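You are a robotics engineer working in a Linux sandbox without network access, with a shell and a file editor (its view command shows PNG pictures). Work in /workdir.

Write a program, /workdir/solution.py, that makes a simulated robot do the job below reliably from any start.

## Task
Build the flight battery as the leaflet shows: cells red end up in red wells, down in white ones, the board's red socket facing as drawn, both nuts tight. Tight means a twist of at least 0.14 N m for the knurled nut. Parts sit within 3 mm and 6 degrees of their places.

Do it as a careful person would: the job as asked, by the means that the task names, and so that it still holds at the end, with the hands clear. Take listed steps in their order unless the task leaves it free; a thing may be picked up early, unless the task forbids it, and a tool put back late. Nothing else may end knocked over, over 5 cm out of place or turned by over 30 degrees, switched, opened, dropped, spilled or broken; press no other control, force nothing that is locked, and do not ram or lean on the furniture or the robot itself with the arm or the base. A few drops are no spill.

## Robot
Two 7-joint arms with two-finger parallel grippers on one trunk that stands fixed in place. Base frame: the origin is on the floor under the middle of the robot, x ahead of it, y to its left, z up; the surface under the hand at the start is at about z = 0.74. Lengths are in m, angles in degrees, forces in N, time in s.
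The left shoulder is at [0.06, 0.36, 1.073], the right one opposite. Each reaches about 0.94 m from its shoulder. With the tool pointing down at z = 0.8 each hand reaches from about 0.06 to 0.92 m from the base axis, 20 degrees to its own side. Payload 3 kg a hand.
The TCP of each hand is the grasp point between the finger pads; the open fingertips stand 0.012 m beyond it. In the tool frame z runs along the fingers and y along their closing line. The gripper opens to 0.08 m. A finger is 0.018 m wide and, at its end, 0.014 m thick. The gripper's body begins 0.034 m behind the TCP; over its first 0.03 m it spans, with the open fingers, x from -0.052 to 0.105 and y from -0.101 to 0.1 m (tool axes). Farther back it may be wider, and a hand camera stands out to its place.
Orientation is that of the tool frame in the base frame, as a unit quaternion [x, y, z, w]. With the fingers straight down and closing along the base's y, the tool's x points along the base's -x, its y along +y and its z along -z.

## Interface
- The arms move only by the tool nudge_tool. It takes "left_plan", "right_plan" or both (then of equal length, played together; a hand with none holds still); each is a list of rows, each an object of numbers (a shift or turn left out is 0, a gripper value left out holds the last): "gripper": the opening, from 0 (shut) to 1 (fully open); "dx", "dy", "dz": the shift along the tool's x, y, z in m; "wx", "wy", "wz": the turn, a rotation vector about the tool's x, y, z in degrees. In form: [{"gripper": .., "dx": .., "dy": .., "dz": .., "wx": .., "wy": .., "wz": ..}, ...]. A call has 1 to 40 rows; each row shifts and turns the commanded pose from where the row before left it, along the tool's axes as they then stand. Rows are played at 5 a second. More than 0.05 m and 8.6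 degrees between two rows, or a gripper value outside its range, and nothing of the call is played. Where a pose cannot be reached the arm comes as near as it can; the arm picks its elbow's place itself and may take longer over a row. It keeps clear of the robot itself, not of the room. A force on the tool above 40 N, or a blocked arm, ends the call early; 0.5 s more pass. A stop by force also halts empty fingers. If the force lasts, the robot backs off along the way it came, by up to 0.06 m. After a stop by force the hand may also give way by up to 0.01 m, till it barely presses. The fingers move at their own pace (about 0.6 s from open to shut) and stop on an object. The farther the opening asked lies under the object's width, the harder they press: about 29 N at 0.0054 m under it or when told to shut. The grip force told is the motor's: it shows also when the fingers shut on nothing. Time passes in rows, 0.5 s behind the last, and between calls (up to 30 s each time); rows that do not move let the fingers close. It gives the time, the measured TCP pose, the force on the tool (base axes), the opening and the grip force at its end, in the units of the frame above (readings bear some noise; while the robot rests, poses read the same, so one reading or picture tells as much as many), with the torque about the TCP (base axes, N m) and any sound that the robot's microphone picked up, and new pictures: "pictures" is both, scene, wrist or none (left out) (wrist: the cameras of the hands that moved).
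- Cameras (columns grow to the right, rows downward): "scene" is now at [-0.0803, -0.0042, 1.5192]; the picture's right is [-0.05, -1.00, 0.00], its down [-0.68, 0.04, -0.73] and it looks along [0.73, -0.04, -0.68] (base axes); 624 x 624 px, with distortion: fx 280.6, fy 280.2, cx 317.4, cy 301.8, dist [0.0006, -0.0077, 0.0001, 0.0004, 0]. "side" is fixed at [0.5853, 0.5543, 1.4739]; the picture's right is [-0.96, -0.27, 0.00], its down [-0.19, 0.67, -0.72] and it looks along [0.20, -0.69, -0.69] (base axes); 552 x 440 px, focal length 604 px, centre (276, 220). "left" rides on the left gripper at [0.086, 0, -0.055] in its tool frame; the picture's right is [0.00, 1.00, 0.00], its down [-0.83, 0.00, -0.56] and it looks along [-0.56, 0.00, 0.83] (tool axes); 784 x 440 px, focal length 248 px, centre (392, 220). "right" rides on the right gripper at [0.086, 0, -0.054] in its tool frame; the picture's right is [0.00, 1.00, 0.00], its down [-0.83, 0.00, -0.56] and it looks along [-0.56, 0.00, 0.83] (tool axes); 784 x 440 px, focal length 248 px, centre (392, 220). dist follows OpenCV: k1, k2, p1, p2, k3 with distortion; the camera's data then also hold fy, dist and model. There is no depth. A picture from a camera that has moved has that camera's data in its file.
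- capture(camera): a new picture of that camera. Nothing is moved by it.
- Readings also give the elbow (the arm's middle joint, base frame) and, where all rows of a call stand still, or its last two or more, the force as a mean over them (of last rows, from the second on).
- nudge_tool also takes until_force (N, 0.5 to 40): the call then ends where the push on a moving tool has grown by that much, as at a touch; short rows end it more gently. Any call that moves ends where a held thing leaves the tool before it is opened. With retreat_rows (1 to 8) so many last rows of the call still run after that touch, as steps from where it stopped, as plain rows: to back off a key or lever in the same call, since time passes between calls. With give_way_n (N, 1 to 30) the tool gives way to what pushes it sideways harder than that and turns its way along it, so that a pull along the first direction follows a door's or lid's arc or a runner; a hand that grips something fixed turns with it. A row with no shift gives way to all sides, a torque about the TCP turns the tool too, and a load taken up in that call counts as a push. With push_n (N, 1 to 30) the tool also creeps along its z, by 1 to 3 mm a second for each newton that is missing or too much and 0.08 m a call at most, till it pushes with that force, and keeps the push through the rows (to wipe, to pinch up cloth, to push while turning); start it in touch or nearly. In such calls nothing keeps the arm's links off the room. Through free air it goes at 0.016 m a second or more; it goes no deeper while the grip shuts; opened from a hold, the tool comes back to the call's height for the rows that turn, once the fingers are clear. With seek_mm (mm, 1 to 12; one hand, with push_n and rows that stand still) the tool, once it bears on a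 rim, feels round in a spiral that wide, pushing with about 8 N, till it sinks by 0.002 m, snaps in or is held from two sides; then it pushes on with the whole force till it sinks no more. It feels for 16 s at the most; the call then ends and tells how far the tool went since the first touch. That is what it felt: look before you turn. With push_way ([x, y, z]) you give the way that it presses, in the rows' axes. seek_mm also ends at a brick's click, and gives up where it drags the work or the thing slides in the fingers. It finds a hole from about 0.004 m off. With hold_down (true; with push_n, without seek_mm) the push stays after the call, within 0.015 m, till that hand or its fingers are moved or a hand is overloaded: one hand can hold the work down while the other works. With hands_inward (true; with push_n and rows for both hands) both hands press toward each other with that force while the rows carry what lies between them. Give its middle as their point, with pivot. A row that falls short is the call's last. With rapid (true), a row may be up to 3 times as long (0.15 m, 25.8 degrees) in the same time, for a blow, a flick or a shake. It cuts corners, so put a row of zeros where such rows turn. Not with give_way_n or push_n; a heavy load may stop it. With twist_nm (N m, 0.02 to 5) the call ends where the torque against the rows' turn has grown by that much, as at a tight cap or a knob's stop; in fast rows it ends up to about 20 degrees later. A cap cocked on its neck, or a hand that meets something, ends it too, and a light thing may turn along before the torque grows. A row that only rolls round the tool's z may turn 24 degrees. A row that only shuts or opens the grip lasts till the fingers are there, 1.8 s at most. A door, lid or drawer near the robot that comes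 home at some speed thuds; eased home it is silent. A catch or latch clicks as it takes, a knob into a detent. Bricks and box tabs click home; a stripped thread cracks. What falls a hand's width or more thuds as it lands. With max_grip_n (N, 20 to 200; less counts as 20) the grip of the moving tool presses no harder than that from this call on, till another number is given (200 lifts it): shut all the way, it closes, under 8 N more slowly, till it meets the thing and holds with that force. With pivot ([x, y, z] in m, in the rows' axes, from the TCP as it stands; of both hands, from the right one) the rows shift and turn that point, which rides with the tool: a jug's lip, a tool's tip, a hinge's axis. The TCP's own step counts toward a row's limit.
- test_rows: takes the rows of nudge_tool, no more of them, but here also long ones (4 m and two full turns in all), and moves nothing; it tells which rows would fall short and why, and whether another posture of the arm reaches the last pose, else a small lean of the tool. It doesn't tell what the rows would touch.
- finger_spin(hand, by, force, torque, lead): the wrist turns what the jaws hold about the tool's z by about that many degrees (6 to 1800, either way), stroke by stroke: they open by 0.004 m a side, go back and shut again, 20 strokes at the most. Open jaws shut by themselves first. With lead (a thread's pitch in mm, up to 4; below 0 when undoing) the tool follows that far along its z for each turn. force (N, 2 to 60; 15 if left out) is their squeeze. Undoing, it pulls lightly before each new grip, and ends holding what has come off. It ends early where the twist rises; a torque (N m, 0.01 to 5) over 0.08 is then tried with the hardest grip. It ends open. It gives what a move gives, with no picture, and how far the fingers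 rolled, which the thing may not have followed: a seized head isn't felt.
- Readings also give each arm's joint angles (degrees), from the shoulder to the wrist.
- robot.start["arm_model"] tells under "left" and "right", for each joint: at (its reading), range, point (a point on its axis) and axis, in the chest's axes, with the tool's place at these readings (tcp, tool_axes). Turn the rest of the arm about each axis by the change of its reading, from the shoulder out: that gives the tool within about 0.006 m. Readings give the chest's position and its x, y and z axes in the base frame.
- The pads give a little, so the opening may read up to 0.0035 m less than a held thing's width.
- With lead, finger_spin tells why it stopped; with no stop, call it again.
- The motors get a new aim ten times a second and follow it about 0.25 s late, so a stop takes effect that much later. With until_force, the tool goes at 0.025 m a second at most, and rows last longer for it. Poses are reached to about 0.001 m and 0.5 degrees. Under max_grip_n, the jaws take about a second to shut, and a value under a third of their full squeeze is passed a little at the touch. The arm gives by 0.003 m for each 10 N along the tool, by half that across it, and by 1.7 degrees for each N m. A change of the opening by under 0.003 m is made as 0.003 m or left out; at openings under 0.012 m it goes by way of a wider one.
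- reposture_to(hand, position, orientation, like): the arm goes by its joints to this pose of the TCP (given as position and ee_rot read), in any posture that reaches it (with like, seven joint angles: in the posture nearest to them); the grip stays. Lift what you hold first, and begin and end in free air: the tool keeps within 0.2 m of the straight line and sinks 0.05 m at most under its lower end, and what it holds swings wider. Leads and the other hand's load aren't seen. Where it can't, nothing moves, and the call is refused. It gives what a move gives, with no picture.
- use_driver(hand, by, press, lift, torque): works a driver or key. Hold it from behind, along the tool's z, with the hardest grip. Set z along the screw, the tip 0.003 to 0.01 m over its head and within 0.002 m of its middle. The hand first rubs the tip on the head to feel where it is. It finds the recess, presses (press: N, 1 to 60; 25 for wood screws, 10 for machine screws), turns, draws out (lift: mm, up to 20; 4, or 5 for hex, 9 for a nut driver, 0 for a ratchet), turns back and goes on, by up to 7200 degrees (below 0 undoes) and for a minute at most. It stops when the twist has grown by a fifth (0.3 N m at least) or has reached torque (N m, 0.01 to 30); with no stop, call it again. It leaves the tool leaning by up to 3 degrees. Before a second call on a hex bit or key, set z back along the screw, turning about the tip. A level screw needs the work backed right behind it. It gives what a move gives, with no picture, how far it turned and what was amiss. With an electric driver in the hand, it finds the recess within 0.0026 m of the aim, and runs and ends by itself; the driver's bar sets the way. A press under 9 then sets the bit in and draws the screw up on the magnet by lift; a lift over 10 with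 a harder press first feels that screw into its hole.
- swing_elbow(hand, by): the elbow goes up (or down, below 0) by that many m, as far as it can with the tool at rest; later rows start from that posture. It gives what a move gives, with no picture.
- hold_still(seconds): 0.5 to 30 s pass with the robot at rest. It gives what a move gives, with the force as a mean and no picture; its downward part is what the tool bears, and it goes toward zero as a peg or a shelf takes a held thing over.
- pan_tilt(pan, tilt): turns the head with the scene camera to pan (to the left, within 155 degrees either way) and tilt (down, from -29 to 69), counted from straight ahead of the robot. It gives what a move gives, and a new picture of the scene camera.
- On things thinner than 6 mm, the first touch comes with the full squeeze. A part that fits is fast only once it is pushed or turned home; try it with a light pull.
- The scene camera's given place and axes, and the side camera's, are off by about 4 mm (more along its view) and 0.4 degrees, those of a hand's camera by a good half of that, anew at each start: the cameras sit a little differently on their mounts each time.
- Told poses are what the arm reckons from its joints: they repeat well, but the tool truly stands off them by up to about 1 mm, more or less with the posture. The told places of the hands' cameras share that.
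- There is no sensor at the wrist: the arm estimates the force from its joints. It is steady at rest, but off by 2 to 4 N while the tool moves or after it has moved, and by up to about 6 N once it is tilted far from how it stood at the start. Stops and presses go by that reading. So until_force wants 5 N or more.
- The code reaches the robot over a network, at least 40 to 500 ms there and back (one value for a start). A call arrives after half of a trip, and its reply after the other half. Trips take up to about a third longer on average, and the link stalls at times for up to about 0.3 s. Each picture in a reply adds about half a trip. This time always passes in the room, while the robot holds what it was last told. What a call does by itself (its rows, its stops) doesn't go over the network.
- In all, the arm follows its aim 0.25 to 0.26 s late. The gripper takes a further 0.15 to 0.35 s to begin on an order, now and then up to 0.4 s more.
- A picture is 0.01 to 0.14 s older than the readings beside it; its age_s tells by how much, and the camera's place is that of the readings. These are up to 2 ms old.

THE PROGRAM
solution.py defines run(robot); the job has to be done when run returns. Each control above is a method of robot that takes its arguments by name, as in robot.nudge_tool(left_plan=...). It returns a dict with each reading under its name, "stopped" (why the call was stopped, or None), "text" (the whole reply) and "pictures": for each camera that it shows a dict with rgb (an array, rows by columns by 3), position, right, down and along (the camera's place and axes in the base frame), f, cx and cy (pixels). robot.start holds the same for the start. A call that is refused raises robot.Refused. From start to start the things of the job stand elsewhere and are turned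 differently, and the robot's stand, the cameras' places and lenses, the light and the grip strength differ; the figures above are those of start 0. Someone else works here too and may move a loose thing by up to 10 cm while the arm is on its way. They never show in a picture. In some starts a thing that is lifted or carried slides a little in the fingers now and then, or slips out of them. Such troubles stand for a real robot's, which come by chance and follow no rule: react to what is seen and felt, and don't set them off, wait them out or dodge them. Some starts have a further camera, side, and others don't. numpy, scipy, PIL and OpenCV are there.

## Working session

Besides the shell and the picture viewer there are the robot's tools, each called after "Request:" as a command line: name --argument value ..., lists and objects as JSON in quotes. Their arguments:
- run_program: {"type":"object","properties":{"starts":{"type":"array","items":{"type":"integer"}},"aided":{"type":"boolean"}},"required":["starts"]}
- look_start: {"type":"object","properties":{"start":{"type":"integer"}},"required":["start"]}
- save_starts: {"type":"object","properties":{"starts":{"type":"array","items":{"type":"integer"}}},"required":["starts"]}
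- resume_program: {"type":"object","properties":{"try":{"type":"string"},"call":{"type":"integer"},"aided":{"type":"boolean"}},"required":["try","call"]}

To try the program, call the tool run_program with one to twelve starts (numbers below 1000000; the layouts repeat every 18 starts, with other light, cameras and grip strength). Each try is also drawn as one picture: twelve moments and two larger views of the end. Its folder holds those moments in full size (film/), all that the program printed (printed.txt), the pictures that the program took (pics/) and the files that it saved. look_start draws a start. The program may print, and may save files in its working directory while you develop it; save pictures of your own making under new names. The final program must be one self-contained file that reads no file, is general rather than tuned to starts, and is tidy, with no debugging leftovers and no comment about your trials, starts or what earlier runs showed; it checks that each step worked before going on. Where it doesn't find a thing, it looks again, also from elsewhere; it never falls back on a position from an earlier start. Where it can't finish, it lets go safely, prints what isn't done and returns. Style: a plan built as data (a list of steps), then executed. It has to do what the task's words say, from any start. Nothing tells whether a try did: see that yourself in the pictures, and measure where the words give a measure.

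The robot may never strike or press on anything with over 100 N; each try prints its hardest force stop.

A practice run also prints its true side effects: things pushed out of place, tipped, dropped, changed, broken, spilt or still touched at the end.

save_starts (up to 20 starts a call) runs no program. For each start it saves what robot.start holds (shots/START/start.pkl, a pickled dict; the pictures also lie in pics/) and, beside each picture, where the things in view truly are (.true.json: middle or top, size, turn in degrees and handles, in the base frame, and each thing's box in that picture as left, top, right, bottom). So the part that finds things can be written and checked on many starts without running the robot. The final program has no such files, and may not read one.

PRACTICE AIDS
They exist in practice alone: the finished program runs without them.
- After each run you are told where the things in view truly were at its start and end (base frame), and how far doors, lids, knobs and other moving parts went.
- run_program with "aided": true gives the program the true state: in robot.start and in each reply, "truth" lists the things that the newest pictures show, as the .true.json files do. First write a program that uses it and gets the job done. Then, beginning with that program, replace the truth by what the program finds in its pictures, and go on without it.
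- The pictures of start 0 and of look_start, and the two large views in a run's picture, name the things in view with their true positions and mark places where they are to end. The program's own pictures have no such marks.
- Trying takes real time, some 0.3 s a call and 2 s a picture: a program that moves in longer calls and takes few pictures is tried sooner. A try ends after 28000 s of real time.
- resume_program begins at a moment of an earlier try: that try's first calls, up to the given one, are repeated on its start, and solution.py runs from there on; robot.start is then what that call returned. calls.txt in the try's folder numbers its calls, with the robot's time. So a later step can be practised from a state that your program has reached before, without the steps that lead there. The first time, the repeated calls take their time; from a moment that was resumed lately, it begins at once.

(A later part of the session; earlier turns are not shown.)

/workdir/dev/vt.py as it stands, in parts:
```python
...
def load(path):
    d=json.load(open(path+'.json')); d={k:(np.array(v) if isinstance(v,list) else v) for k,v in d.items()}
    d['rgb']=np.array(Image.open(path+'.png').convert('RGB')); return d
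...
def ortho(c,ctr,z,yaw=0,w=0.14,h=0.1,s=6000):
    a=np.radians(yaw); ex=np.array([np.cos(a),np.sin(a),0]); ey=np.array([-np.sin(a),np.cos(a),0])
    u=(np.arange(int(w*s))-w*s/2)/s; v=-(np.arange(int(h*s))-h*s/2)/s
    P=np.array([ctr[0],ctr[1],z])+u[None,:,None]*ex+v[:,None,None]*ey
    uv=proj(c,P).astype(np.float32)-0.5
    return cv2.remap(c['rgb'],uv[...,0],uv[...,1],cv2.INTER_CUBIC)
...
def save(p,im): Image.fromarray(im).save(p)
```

View /workdir/view/m.png

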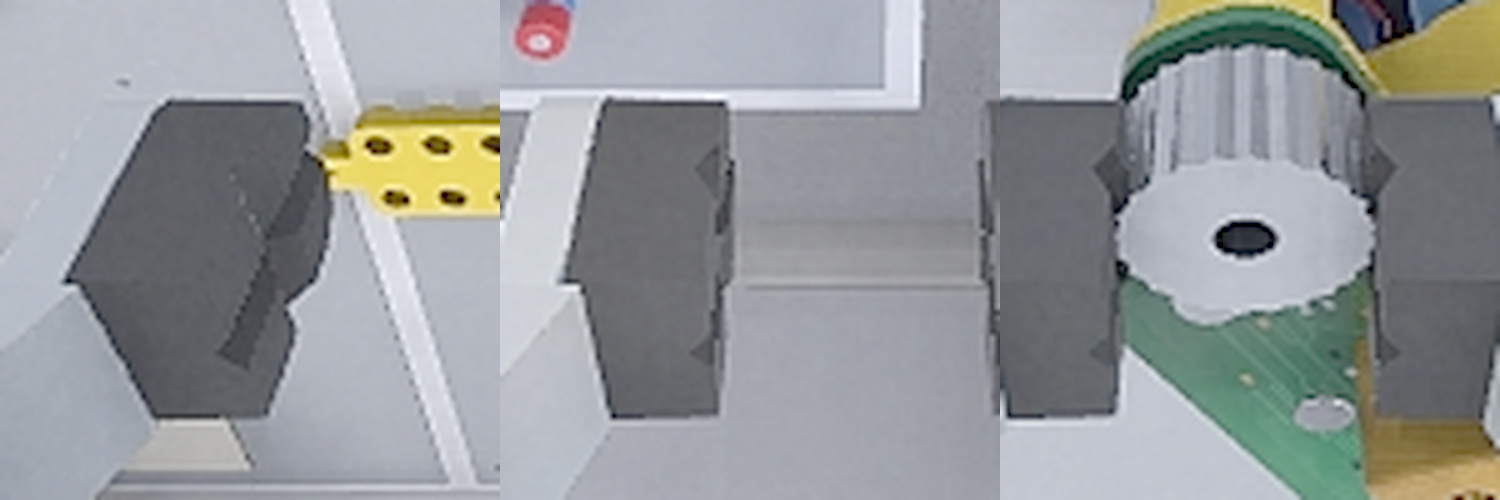

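```bash
cd /workdir; ls; ls dev runs shots; cat dev/base1.py; cat dev/vt.py; cat dev/mont.py
```

```text
dev
pics
runs
shots
solution.py
start0
view
dev:
base0.py
base1.py
explore1.py
mont.py
vt.py

runs:
001_start0
003_start1
004_start12
005_start12
006_start12
007_start12
008_start12
009_start12
010_start12
011_start12
012_start12
013_start12

shots:
0
1
10
11
12
13
14
15
16
17
2
3
4
5
6
7
8
9
import numpy as np, json
from scipy.spatial.transform import Rotation as Rot
np.set_printoptions(suppress=True,precision=4,linewidth=200)
def down(yaw=0.0, pitch=0.0, roll=0.0):
    R0=np.array([[-1,0,0],[0,1,0],[0,0,-1.0]])
    return Rot.from_euler('z',yaw,degrees=True).as_matrix()@R0@Rot.from_euler('y',pitch,degrees=True).as_matrix()@Rot.from_euler('x',roll,degrees=True).as_matrix()
def rz(a): return Rot.from_euler('z',a,degrees=True).as_matrix()
class B:
    def __init__(s,robot):
        s.r=robot; s.last=robot.start; s.cmd={h:s.pose(h) for h in ('left','right')}; s.T=robot.start.get('truth')
    def pose(s,h):
        return np.array(s.last[h+'_position']),Rot.from_quat(s.last[h+'_ee_rot']).as_matrix()
    def rows(s,p0,R0,p,R,step=0.04,ang=8):
        rv=Rot.from_matrix(R0.T@R).as_rotvec()
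        n=int(max(1,np.ceil(np.linalg.norm(p-p0)/step),np.ceil(np.degrees(np.linalg.norm(rv))/ang)))
        rows=[];Rc=R0
        for i in range(n):
            d=Rc.T@(p-p0)/n; w=np.degrees(rv/n)
            rows.append(dict(dx=d[0],dy=d[1],dz=d[2],wx=w[0],wy=w[1],wz=w[2]))
            Rc=Rc@Rot.from_rotvec(rv/n).as_matrix()
        return rows
    def show(s,h,tag=''):
        l=s.last
        print(tag,h[0],l[h+'_position'],'F',l[h+'_contact_force'],'T',l[h+'_wrist_torque'],'w',l[h+'_gripper_width'],l[h+'_grasp_force'],l['stopped'],l['t'])
        for line in l['text'].split('\n'):
            if not line.startswith(('left_','right_','t:','chest','head','right joints','left joints','pictures')): print('   |',line)
    def move(s,h,p,R=None,step=0.04,grip=None,still=0,via=(),tag='',**k):
        p=np.array(p,float); p0,R0=s.cmd[h]; rows=[]
        if R is None: R=R0
        for q in via:
            q=np.array(q,float); rows+=s.rows(p0,R0,q,R,step); p0,R0=q,R
        rows+=s.rows(p0,R0,p,R,step)
        if grip is not None: rows[0]['gripper']=grip/0.08
        rows+=[{'dx':0.0}]*still
        while len(rows)>40:
            s.r.nudge_tool(**{h+'_plan':rows[:40]}); rows=rows[40:]
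        s.last=s.r.nudge_tool(**{h+'_plan':rows},**k)
        p1,R1=s.pose(h)
        s.cmd[h]=(p,R) if np.linalg.norm(p1-p)<0.003 and not s.last['stopped'] else (p1,R1)
        s.show(h,'%s err %s %s'%(tag,np.round((p1-p)*1000,1),np.round(np.degrees(Rot.from_matrix(R1@R.T).as_rotvec()),2)))
        return s.last
    def nudge(s,h,rows,tag='',sync=False,**k):
        s.last=s.r.nudge_tool(**{h+'_plan':rows},**k); s.show(h,tag)
        if sync: s.cmd[h]=s.pose(h)
        return s.last
    def grip(s,h,w,**k):
        return s.nudge(h,[{'gripper':w/0.08}],'grip',**k)
    def truth(s,name):
        return [t for t in s.last.get('truth',[]) if t['name']==name]
def tr(b):
    print('     ',' | '.join('%s %s %d %d %s'%(t['name'][:4],t['centre'],t['yaw'],t['tilt'],t['foot_top_z']) for t in b.last['truth'] if t['name'] in('knurled nut','pack base','contact board')))
def yaw_of(b,h):
    R=b.pose(h)[1]; return np.degrees(np.arctan2(-R[1,0],-R[0,0]))
def turn(b,h,deg,per=24,lead=0.0007,**k):
    n=int(np.ceil(abs(deg)/per))
    b.nudge(h,[{'wz':deg/n,'dz':lead*deg/n/360}]*n,'turn %d'%deg,**k); print('      yaw',round(yaw_of(b,h),1))
def spin(b,h,**k):
    b.last=b.r.finger_spin(hand=h,**k); b.show(h,'spin'); b.cmd[h]=b.pose(h)
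    b.last=b.r.nudge_tool(**{h+'_plan':[{'dx':0}]},pictures='wrist'); tr(b)
import numpy as np, cv2, json
from PIL import Image
def load(path):
    d=json.load(open(path+'.json')); d={k:(np.array(v) if isinstance(v,list) else v) for k,v in d.items()}
    d['rgb']=np.array(Image.open(path+'.png').convert('RGB')); return d
def proj(c,P):
    P=np.asarray(P,float)-c['position']
    z=P@c['along']; x=P@c['right']/z; y=P@c['down']/z
    if 'dist' in c:
        k1,k2,p1,p2,k3=c['dist']; r=x*x+y*y; g=1+k1*r+k2*r*r+k3*r**3
        x,y=x*g+2*p1*x*y+p2*(r+2*x*x), y*g+p1*(r+2*y*y)+2*p2*x*y
    return np.stack([c['cx']+c['f']*x,c['cy']+c.get('fy',c['f'])*y],-1)
def ray(c,uv):
    uv=np.asarray(uv,float)
    x=(uv[...,0]-c['cx'])/c['f']; y=(uv[...,1]-c['cy'])/c.get('fy',c['f'])
    return c['along']+x[...,None]*c['right']+y[...,None]*c['down']
def onz(c,uv,z):
    r=ray(c,uv); return c['position']+r*((z-c['position'][2])/r[...,2])[...,None]
def ortho(c,ctr,z,yaw=0,w=0.14,h=0.1,s=6000):
    a=np.radians(yaw); ex=np.array([np.cos(a),np.sin(a),0]); ey=np.array([-np.sin(a),np.cos(a),0])
    u=(np.arange(int(w*s))-w*s/2)/s; v=-(np.arange(int(h*s))-h*s/2)/s
    P=np.array([ctr[0],ctr[1],z])+u[None,:,None]*ex+v[:,None,None]*ey
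    uv=proj(c,P).astype(np.float32)-0.5
    return cv2.remap(c['rgb'],uv[...,0],uv[...,1],cv2.INTER_CUBIC)
def grid(im,s=6000,step=0.01):
    im=im.copy(); H,W=im.shape[:2]
    for k in range(-20,21):
        x=int(round(W/2+k*step*s)); y=int(round(H/2+k*step*s))
        if 0<=x<W: im[:,x]=(im[:,x]*0.5+np.array([0,255,255])*0.5)
        if 0<=y<H: im[y]=(im[y]*0.5+np.array([0,255,255])*0.5)
    return im
def tri(cs,uvs):
    A=np.zeros((3,3));b=np.zeros(3)
    for c,uv in zip(cs,uvs):
        r=ray(c,uv); r/=np.linalg.norm(r); M=np.eye(3)-np.outer(r,r); A+=M; b+=M@c['position']
    return np.linalg.solve(A,b)
def save(p,im): Image.fromarray(im).save(p)
import sys, numpy as np, glob, cv2
from PIL import Image
# usage: mont.py run ids(comma) [x0,y0,x1,y1] [scale] [cols]
run=sys.argv[1]
if not run.startswith('runs'): run=sorted(glob.glob(f'runs/{run}*'))[-1] if run!='last' else sorted(glob.glob('runs/*'))[-1]
ids=sys.argv[2].split(',')
box=[int(v) for v in sys.argv[3].split(',')] if len(sys.argv)>3 and sys.argv[3]!='-' else (0,0,784,440)
s=float(sys.argv[4]) if len(sys.argv)>4 else 1
cols=int(sys.argv[5]) if len(sys.argv)>5 else 2
a=[]
for i in ids:
    f=sorted(glob.glob(f'{run}/pics/{i if not i.isdigit() else "%03d"%int(i)}*.png'))[0]
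    im=Image.open(f).convert('RGB').crop(box); im=np.array(im.resize((int(im.width*s),int(im.height*s)),Image.LANCZOS))
    cv2.putText(im,f.split('/')[-1][:-4],(4,16),0,0.55,(255,255,0),1); a.append(im)
while len(a)%cols: a.append(a[0]*0)
Image.fromarray(np.vstack([np.hstack(a[i:i+cols]) for i in range(0,len(a),cols)])).save('view/m.png')
```

View /workdir/start0/pics/000_scene.png

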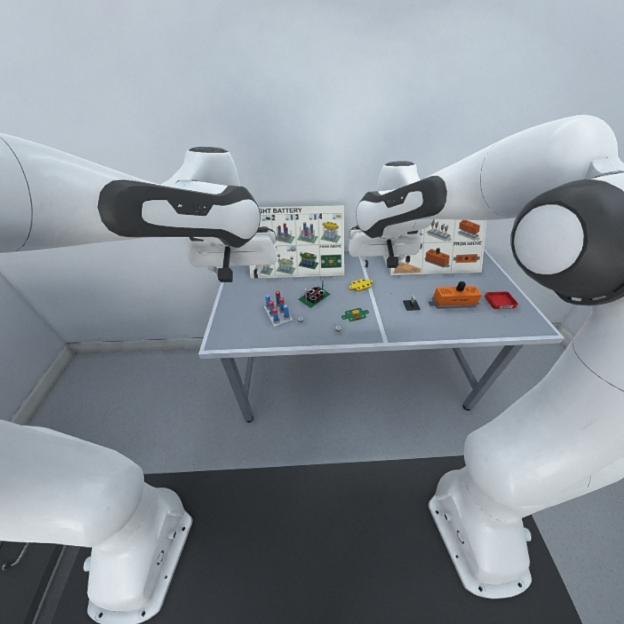

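```bash
cd /workdir; ls runs/003_start1/pics | grep png; ls runs/007_start12/pics | grep png | tr '\n' ' '; ls shots/1/pics; python -c "
import pickle
d=pickle.load(open('shots/1/start.pkl','rb'))
for k,v in d.items():
    if k=='pictures':
        for c,p in v.items(): print(c,{a:(b if a!='rgb' else b.shape) for a,b in p.items()})
    else: print(k,str(v)[:1500])
"
```

```text
000_left.png
000_right.png
000_scene.png
000_side.png
002_right.png
003_right.png
005_right.png
006_right.png
007_right.png
009_right.png
013_right.png
014_right.png
018_right.png
019_right.png
023_right.png
024_right.png
028_right.png
030_right.png
034_right.png
035_right.png
000_left.png 000_right.png 000_scene.png 000_side.png 007_left.png 009_left.png 010_left.png 013_left.png 019_left.png 021_left.png 022_left.png 025_left.png 031_left.png 033_left.png 034_left.png 037_left.png 044_left.png 045_left.png 047_left.png 049_left.png 056_left.png 058_left.png 059_left.png 062_left.png 068_left.png 070_right.png 071_right.png 071_scene.png 077_right.png 078_right.png 079_right.png 082_right.png 000_left.json
000_left.png
000_left.true.json
000_right.json
000_right.png
000_right.true.json
000_scene.json
000_scene.png
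000_scene.true.json
000_side.json
000_side.png
000_side.true.json
stopped None
text t: 0.0
left_position: [0.4887, 0.2064, 1.0401]
left_ee_rot: [0.003, 1.0, 0.001, -0.002]
left_contact_force: [0.0, 0.0, 0.0]
left_wrist_torque: [0.0, 0.0, 0.0]
left_gripper_width: 0.0799
left_grasp_force: 0.0
left_joint angles: [12.8, -13.7, 6.7, 138.5, 1.9, 55.4, 18.0]
left_elbow: [0.0629, 0.3498, 1.3989]
right_position: [0.577, -0.2448, 1.038]
right_ee_rot: [0.0, 1.0, 0.0, 0.001]
right_contact_force: [0.0, 0.0, 0.0]
right_wrist_torque: [0.0, 0.0, 0.0]
right_gripper_width: 0.0799
right_grasp_force: 0.0
right_joint angles: [6.0, -1.1, 6.5, 125.0, 0.2, 56.0, 12.4]
right_elbow: [0.1339, -0.3432, 1.3902]
chest position: [0.0001, -0.0, 1.0731]
chest axes: [[1.0, -0.0002, 0.0], [0.0002, 1.0, 0.0], [0.0, 0.0, 1.0]]
head pan, tilt: [-1.8, 38.7]
t 0.0
left_position [0.4887, 0.2064, 1.0401]
left_ee_rot [0.003, 1.0, 0.001, -0.002]
left_contact_force [0.0, 0.0, 0.0]
left_wrist_torque [0.0, 0.0, 0.0]
left_gripper_width 0.0799
left_grasp_force 0.0
left_joint angles [12.8, -13.7, 6.7, 138.5, 1.9, 55.4, 18.0]
left_elbow [0.0629, 0.3498, 1.3989]
right_position [0.577, -0.2448, 1.038]
right_ee_rot [0.0, 1.0, 0.0, 0.001]
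right_contact_force [0.0, 0.0, 0.0]
right_wrist_torque [0.0, 0.0, 0.0]
right_gripper_width 0.0799
right_grasp_force 0.0
right_joint angles [6.0, -1.1, 6.5, 125.0, 0.2, 56.0, 12.4]
right_elbow [0.1339, -0.3432, 1.3902]
chest position [0.0001, -0.0, 1.0731]
chest axes [[1.0, -0.0002, 0.0], [0.0002, 1.0, 0.0], [0.0, 0.0, 1.0]]
head pan, tilt [-1.8, 38.7]
scene {'position': array([-0.0772, -0.0026,  1.5253]), 'right': array([-0.0308, -0.9995,  0.    ]), 'down': array([-0.6256,  0.0193, -0.7799]), 'along': array([ 0.7795, -0.024 , -0.6259]), 'f': 290.6, 'cx': 317.4, 'cy': 301.8, 'fy': 290.2, 'dist': array([ 0.0006, -0.0077,  0.0001,  0.0004,  0.    ]), 'model': 'radial', 'age_s': 0.03, 'rgb': (624, 624, 3)}
right {'position': array([ 0.4917, -0.2449,  1.0923]), 'right': array([-2.7e-03,  1.0e+00,  9.0e-04]), 'down': array([0.8253, 0.0018, 0.5648]), 'along': array([ 0.5648,  0.0022, -0.8253]), 'f': 247.6, 'cx': 392.0, 'cy': 220.0, 'age_s': 0.046, 'rgb': (440, 784, 3)}
left {'position': array([0.4037, 0.2071, 1.0959]), 'right': array([0.0027, 1.    , 0.0026]), 'down': array([ 0.8287, -0.0037,  0.5597]), 'along': array([ 5.597e-01,  6.000e-04, -8.287e-01]), 'f': 247.6, 'cx': 392.0, 'cy': 220.0, 'age_s': 0.046, 'rgb': (440, 784, 3)}
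side {'position': array([0.8206, 0.4185, 1.6172]), 'right': array([-0.9324,  0.3614,  0.    ]), 'down': array([ 0.2994,  0.7725, -0.5601]), 'along': array([-0.2024, -0.5222, -0.8285]), 'f': 524.5, 'cx': 276.0, 'cy': 220.0, 'age_s': 0.046, 'rgb': (440, 552, 3)}
arm_model {'left': {'at': [12.84, -13.68, 6.67, 138.46, 1.86, 55.42, 18.0], 'range': [[-164.0, 164.0], [-99.0, 99.0], [-164.0, 164.0], [6.0, 174.0], [-164.0, 164.0], [-33.0, 179.0], [-209.0, 119.0]], 'point': [[0.06, 0.36, 0.0], [0.06, 0.36, 0.0], [-0.0129, 0.3766, 0.307], [0.0626, 0.3496, 0.3264], [0.4058, 0.2336, 0.1746], [0.4058, 0.2336, 0.1746], [0.4889, 0.2063, 0.0672]], 'axis': [[0.0, 0.0, -1.0], [0.2223, 0.975, 0.0], [0.2307, -0.0526, -0.9716], [0.3308, 0.9433, 0.0275], [-0.7795, 0.2567, 0.5715], [0.3133, 0.9496, 0.0008], [0.0042, -0.0022, 1.0]], 'slides': [False, False, False, False, False, False, False], 'tcp': [0.4885, 0.2065, -0.0328], 'tool_axes': [[-1.0, 0.0046, 0.0042], [0.0046, 1.0, 0.0022], [-0.0042, 0.0022, -1.0]]}, 'right': {'at': [6.02, -1.09, 6.55, 124.97, 0.15, 56.02, 12.43], 'range': [[-164.0, 164.0], [-99.0, 99.0], [-164.0, 164.0], [6.0, 174.0], [-164.0, 164.0], [-33.0, 179.0], [-209.0, 119.0]], 'point': [[0.06, -0.36, 0.0], [0.06, -0.36, 0.0], [0.054, -0.3606, 0.3159], [0.1346, -0.3427, 0.3175], [0.4907, -0.2636, 0.1719], [0.4907, -0.2636, 0.1719], [0.5767, -0.2446, 0.065]], 'axis': [[0.0, 0.0, 1.0], [-0.1048, 0.9945, 0.0], [-0.0188, -0.002, 0.9998], [-0.2175, 0.9761, -0.0022], [0.8105, 0.1794, -0.5576], [-0.2161, 0.9764, 0.0], [0.0015, 0.0004, -1.0]], 'slides': [False, False, False, False, False, False, False], 'tcp': [0.5769, -0.2446, -0.035], 'tool_axes': [[-1.0, -0.0009, -0.0015], [-0.0009, 1.0, 0.0004], [0.0015, 0.0004, -1.0]]}}
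```

```bash
cd /workdir; cat > dev/allstarts.py <<'E'
import pickle, numpy as np, cv2, sys
sys.path.insert(0,'dev')
from vt import *
ims=[]
for s in range(18):
    d=pickle.load(open(f'shots/{s}/start.pkl','rb'))
    outs=[]
    for h in ('left','right'):
        c={k:(np.array(v) if isinstance(v,(list,tuple)) else v) for k,v in d['pictures'][h].items()}
        outs.append(ortho(c,(0.72,0.0),0.745,yaw=-90,w=1.0,h=0.5,s=450))
    im=np.hstack(outs); cv2.putText(im,str(s),(4,16),0,0.6,(255,255,0),2); ims.append(im)
save('view/a.png',np.vstack([np.hstack(ims[i:i+2]) for i in range(0,10,2)]))
save('view/b.png',np.vstack([np.hstack(ims[i:i+2]) for i in range(10,18,2)]))
E
python dev/allstarts.py
```

```text
(no output)
```

View /workdir/view/a.png

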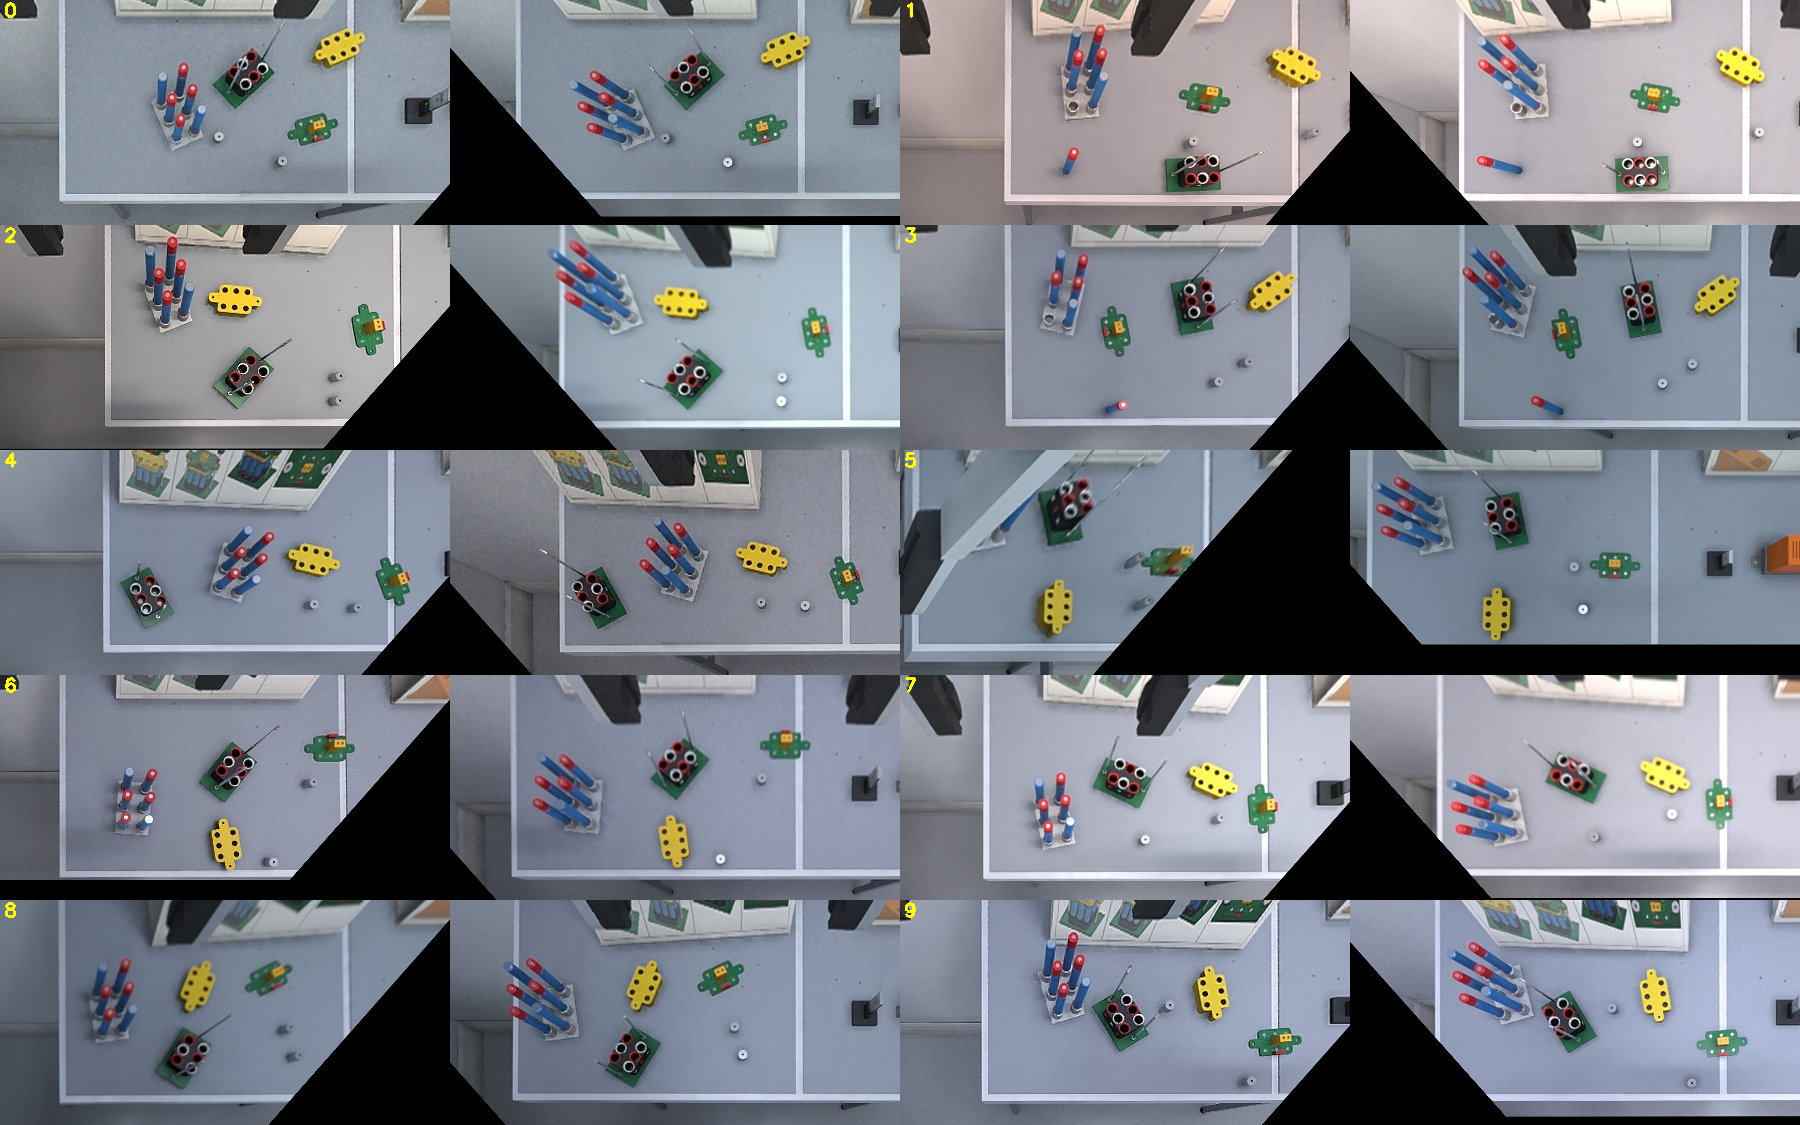

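View /workdir/view/b.png

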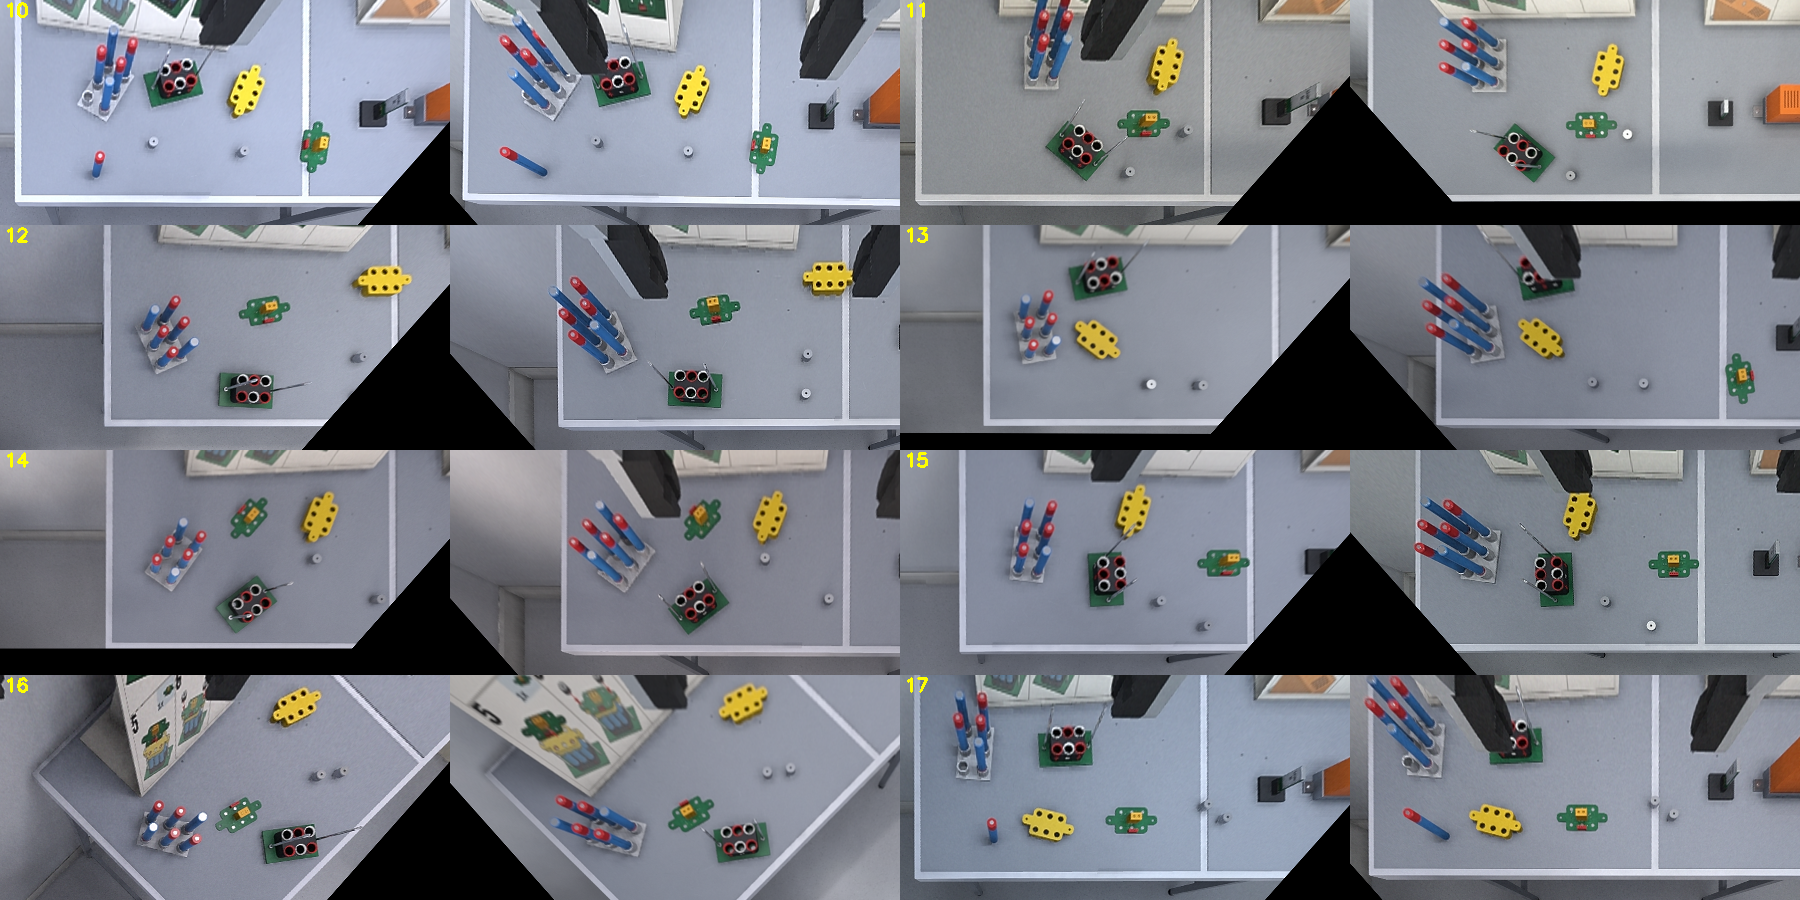

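```bash
cd /workdir; python dev/mont.py 007 007,009,010,013,044,045,068,070 - 1 2; cp view/m.png view/a.png; ls runs/008_start12/pics | grep png | tr '\n' ' '; ls runs/009_start12/pics | grep png | tr '\n' ' '; ls runs/004_start12/pics | grep png | tr '\n' ' '
```

```text
083_right.png 086_right.png 087_right.png 090_right.png 091_right.png 092_right.png 093_right.png 096_right.png 098_right.png 099_right.png 102_right.png 103_right.png 104_right.png 105_right.png 108_right.png 109_right.png 111_right.png 113_right.png 115_right.png 116_right.png 117_right.png 118_right.png 122_right.png 125_right.png 128_right.png 131_right.png 000_left.png 000_right.png 000_scene.png 000_side.png 031_left.png 033_left.png 035_left.png 038_left.png 039_right.png 042_left.png 044_right.png 
```

View /workdir/view/a.png

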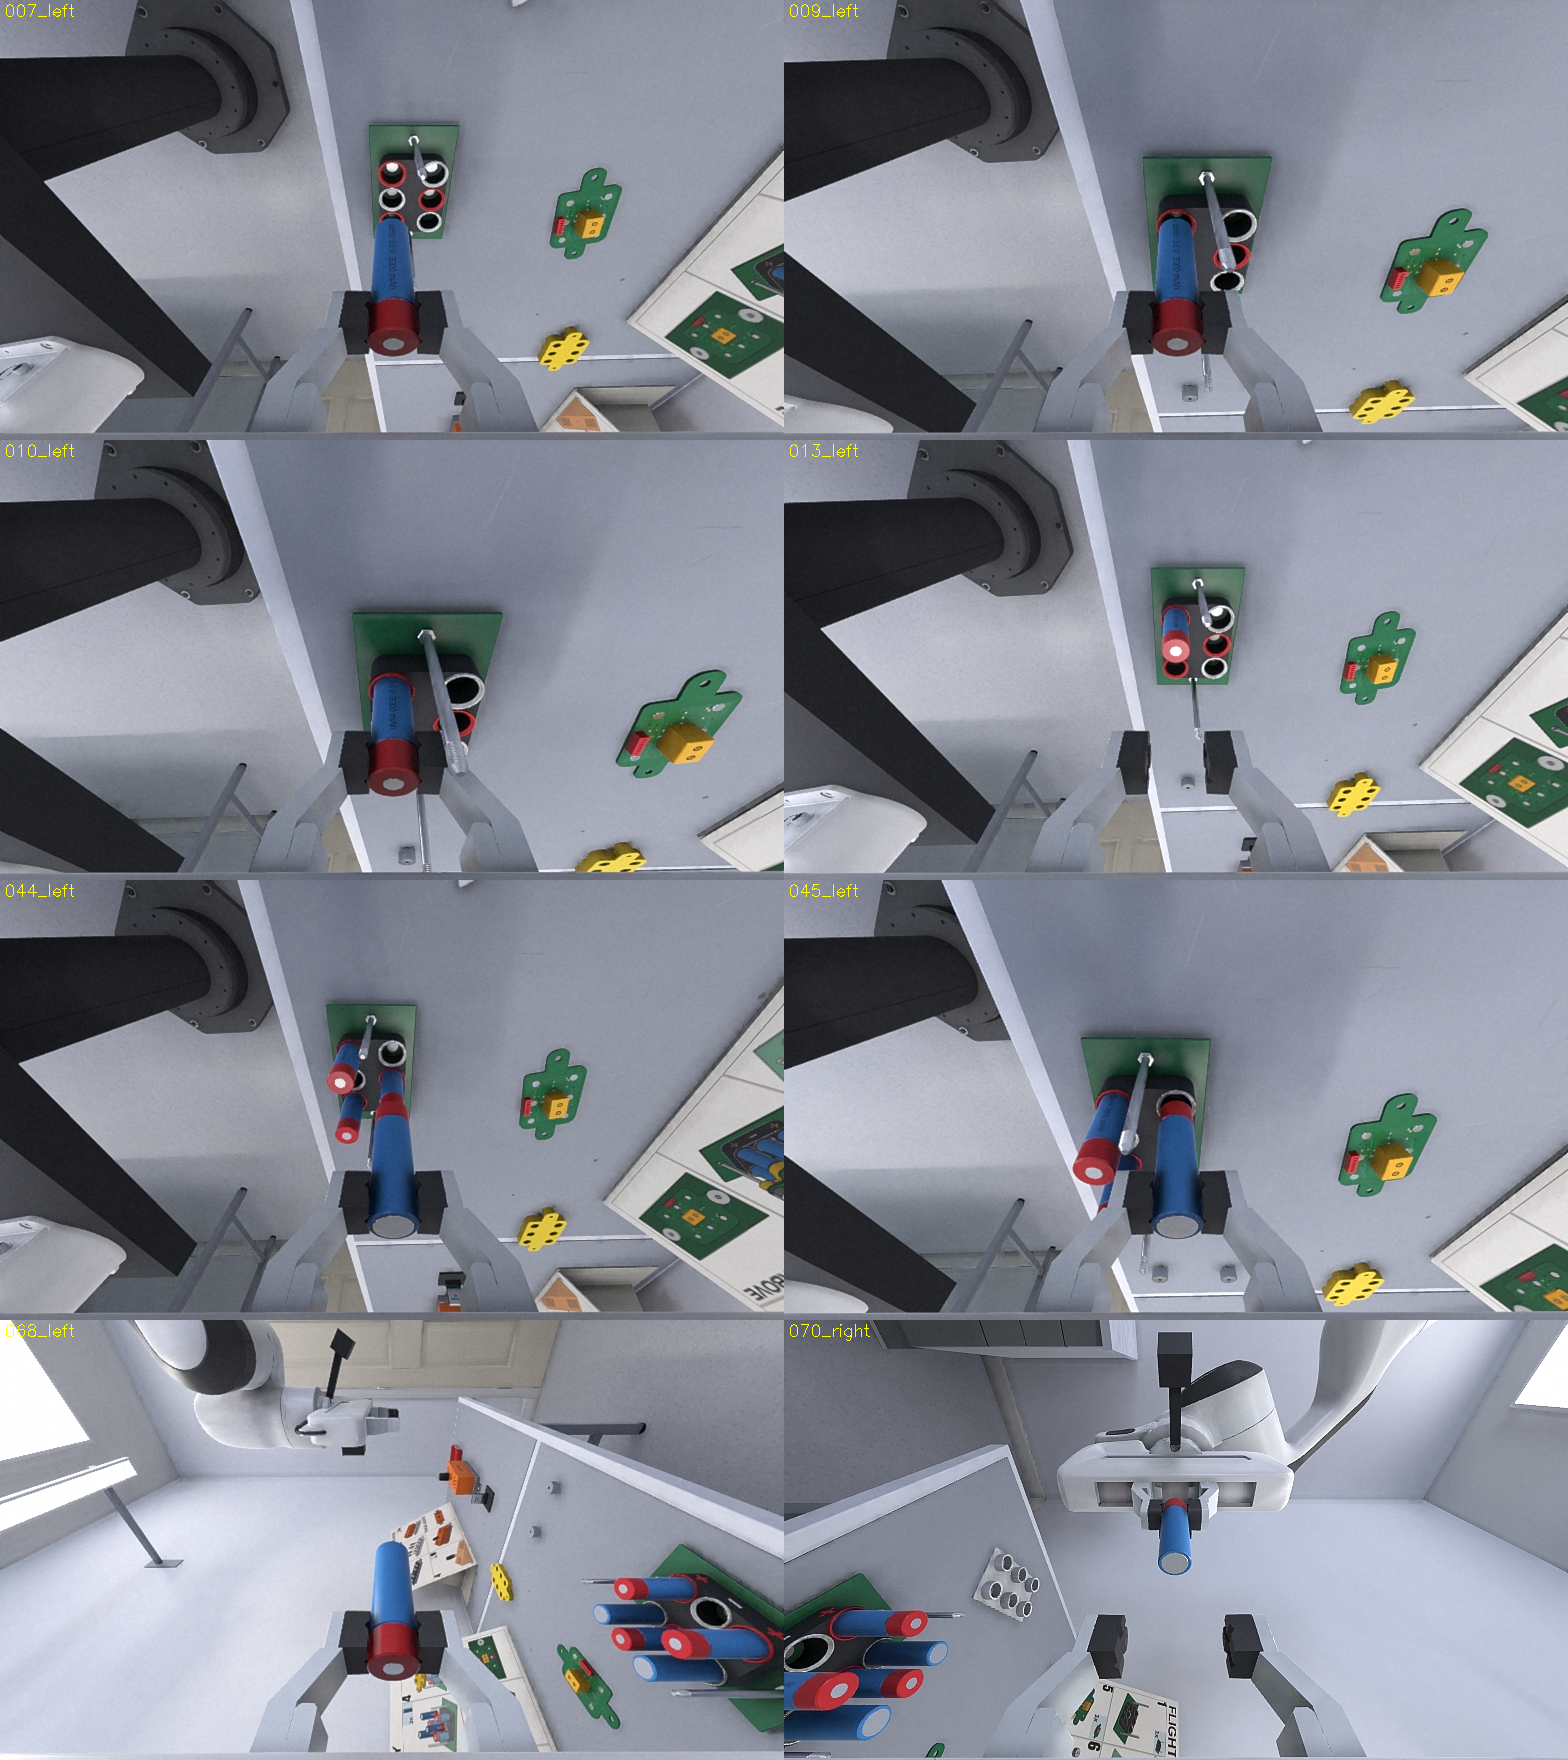

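```bash
cd /workdir; python dev/mont.py 008 083,086,087,090,091,092,096,098,099,102,103,104 200,60,584,440 1.2 4; cp view/m.png view/a.png; python dev/mont.py 009 105,108,109,111,113,115,116,117,118,122,125,131 200,60,584,440 1.2 4; cp view/m.png view/b.png; cat runs/008_start12/calls.txt | tail -32;  ls runs/00[89]*/pics runs/01*/pics | grep -v json | tr '\n' ' '
```

```text
51 117.9 s nudge_tool
52 121.4 s nudge_tool
53 123.7 s nudge_tool
54 125.3 s nudge_tool
55 126.7 s nudge_tool
56 128.0 s nudge_tool
57 131.2 s nudge_tool
58 135.2 s nudge_tool
59 137.1 s nudge_tool
60 139.8 s nudge_tool
61 141.5 s nudge_tool
62 143.5 s nudge_tool
63 146.0 s nudge_tool
64 147.9 s nudge_tool
65 149.8 s nudge_tool
66 152.0 s nudge_tool
67 154.2 s nudge_tool
68 157.5 s nudge_tool
69 159.4 s nudge_tool
70 161.6 s nudge_tool
71 163.1 s nudge_tool
72 164.6 s nudge_tool
73 167.5 s nudge_tool
74 168.9 s nudge_tool
75 170.8 s nudge_tool
76 172.3 s nudge_tool
77 174.4 s nudge_tool
78 176.5 s nudge_tool
79 178.2 s nudge_tool
80 181.0 s nudge_tool
81 182.5 s nudge_tool
82 184.3 s nudge_tool
runs/008_start12/pics: 083_right.png 086_right.png 087_right.png 090_right.png 091_right.png 092_right.png 093_right.png 096_right.png 098_right.png 099_right.png 102_right.png 103_right.png 104_right.png 105_right.png 108_right.png  runs/009_start12/pics: 109_right.png 111_right.png 113_right.png 115_right.png 116_right.png 117_right.png 118_right.png 122_right.png 125_right.png 128_right.png 131_right.png  runs/010_start12/pics: 120_right.png 121_right.png 126_right.png 130_right.png 135_right.png 139_right.png 144_right.png 148_right.png 156_right.png 158_right.png 159_right.png 160_right.png 164_right.png 169_right.png 173_right.png 178_right.png 183_right.png 187_right.png 191_right.png  runs/011_start12/pics: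 193_right.png 198_right.png 204_right.png 207_right.png 210_right.png 213_right.png  runs/012_start12/pics: 215_right.png 219_left.png 220_left.png 222_right.png 222_scene.png 224_right.png 227_right.png 230_right.png 233_right.png 234_right.png 237_right.png 240_right.png 243_right.png 247_right.png 248_right.png 251_right.png 254_right.png 257_right.png 260_right.png 261_right.png  runs/013_start12/pics: 285_right.png 290_right.png 295_right.png 300_right.png 306_right.png 311_right.png 314_right.png 316_right.png Traceback (most recent call last):
  File "/workdir/dev/mont.py", line 12, in <module>
    f=sorted(glob.glob(f'{run}/pics/{i if not i.isdigit() else "%03d"%int(i)}*.png'))[0]
      ~~~~~~~~~~~~~~~~~~~~~~~~~~~~~~~~~~~~~~~~~~~~~~~~~~~~~~~~~~~~~~~~~~~~~~~~~~~~~~~^^^
IndexError: list index out of range
```

```bash
cd /workdir; python dev/mont.py 009 109,111,113,115,116,117,118,122 200,60,584,440 1.2 4; cp view/m.png view/b.png
```

```text
(no output)
```

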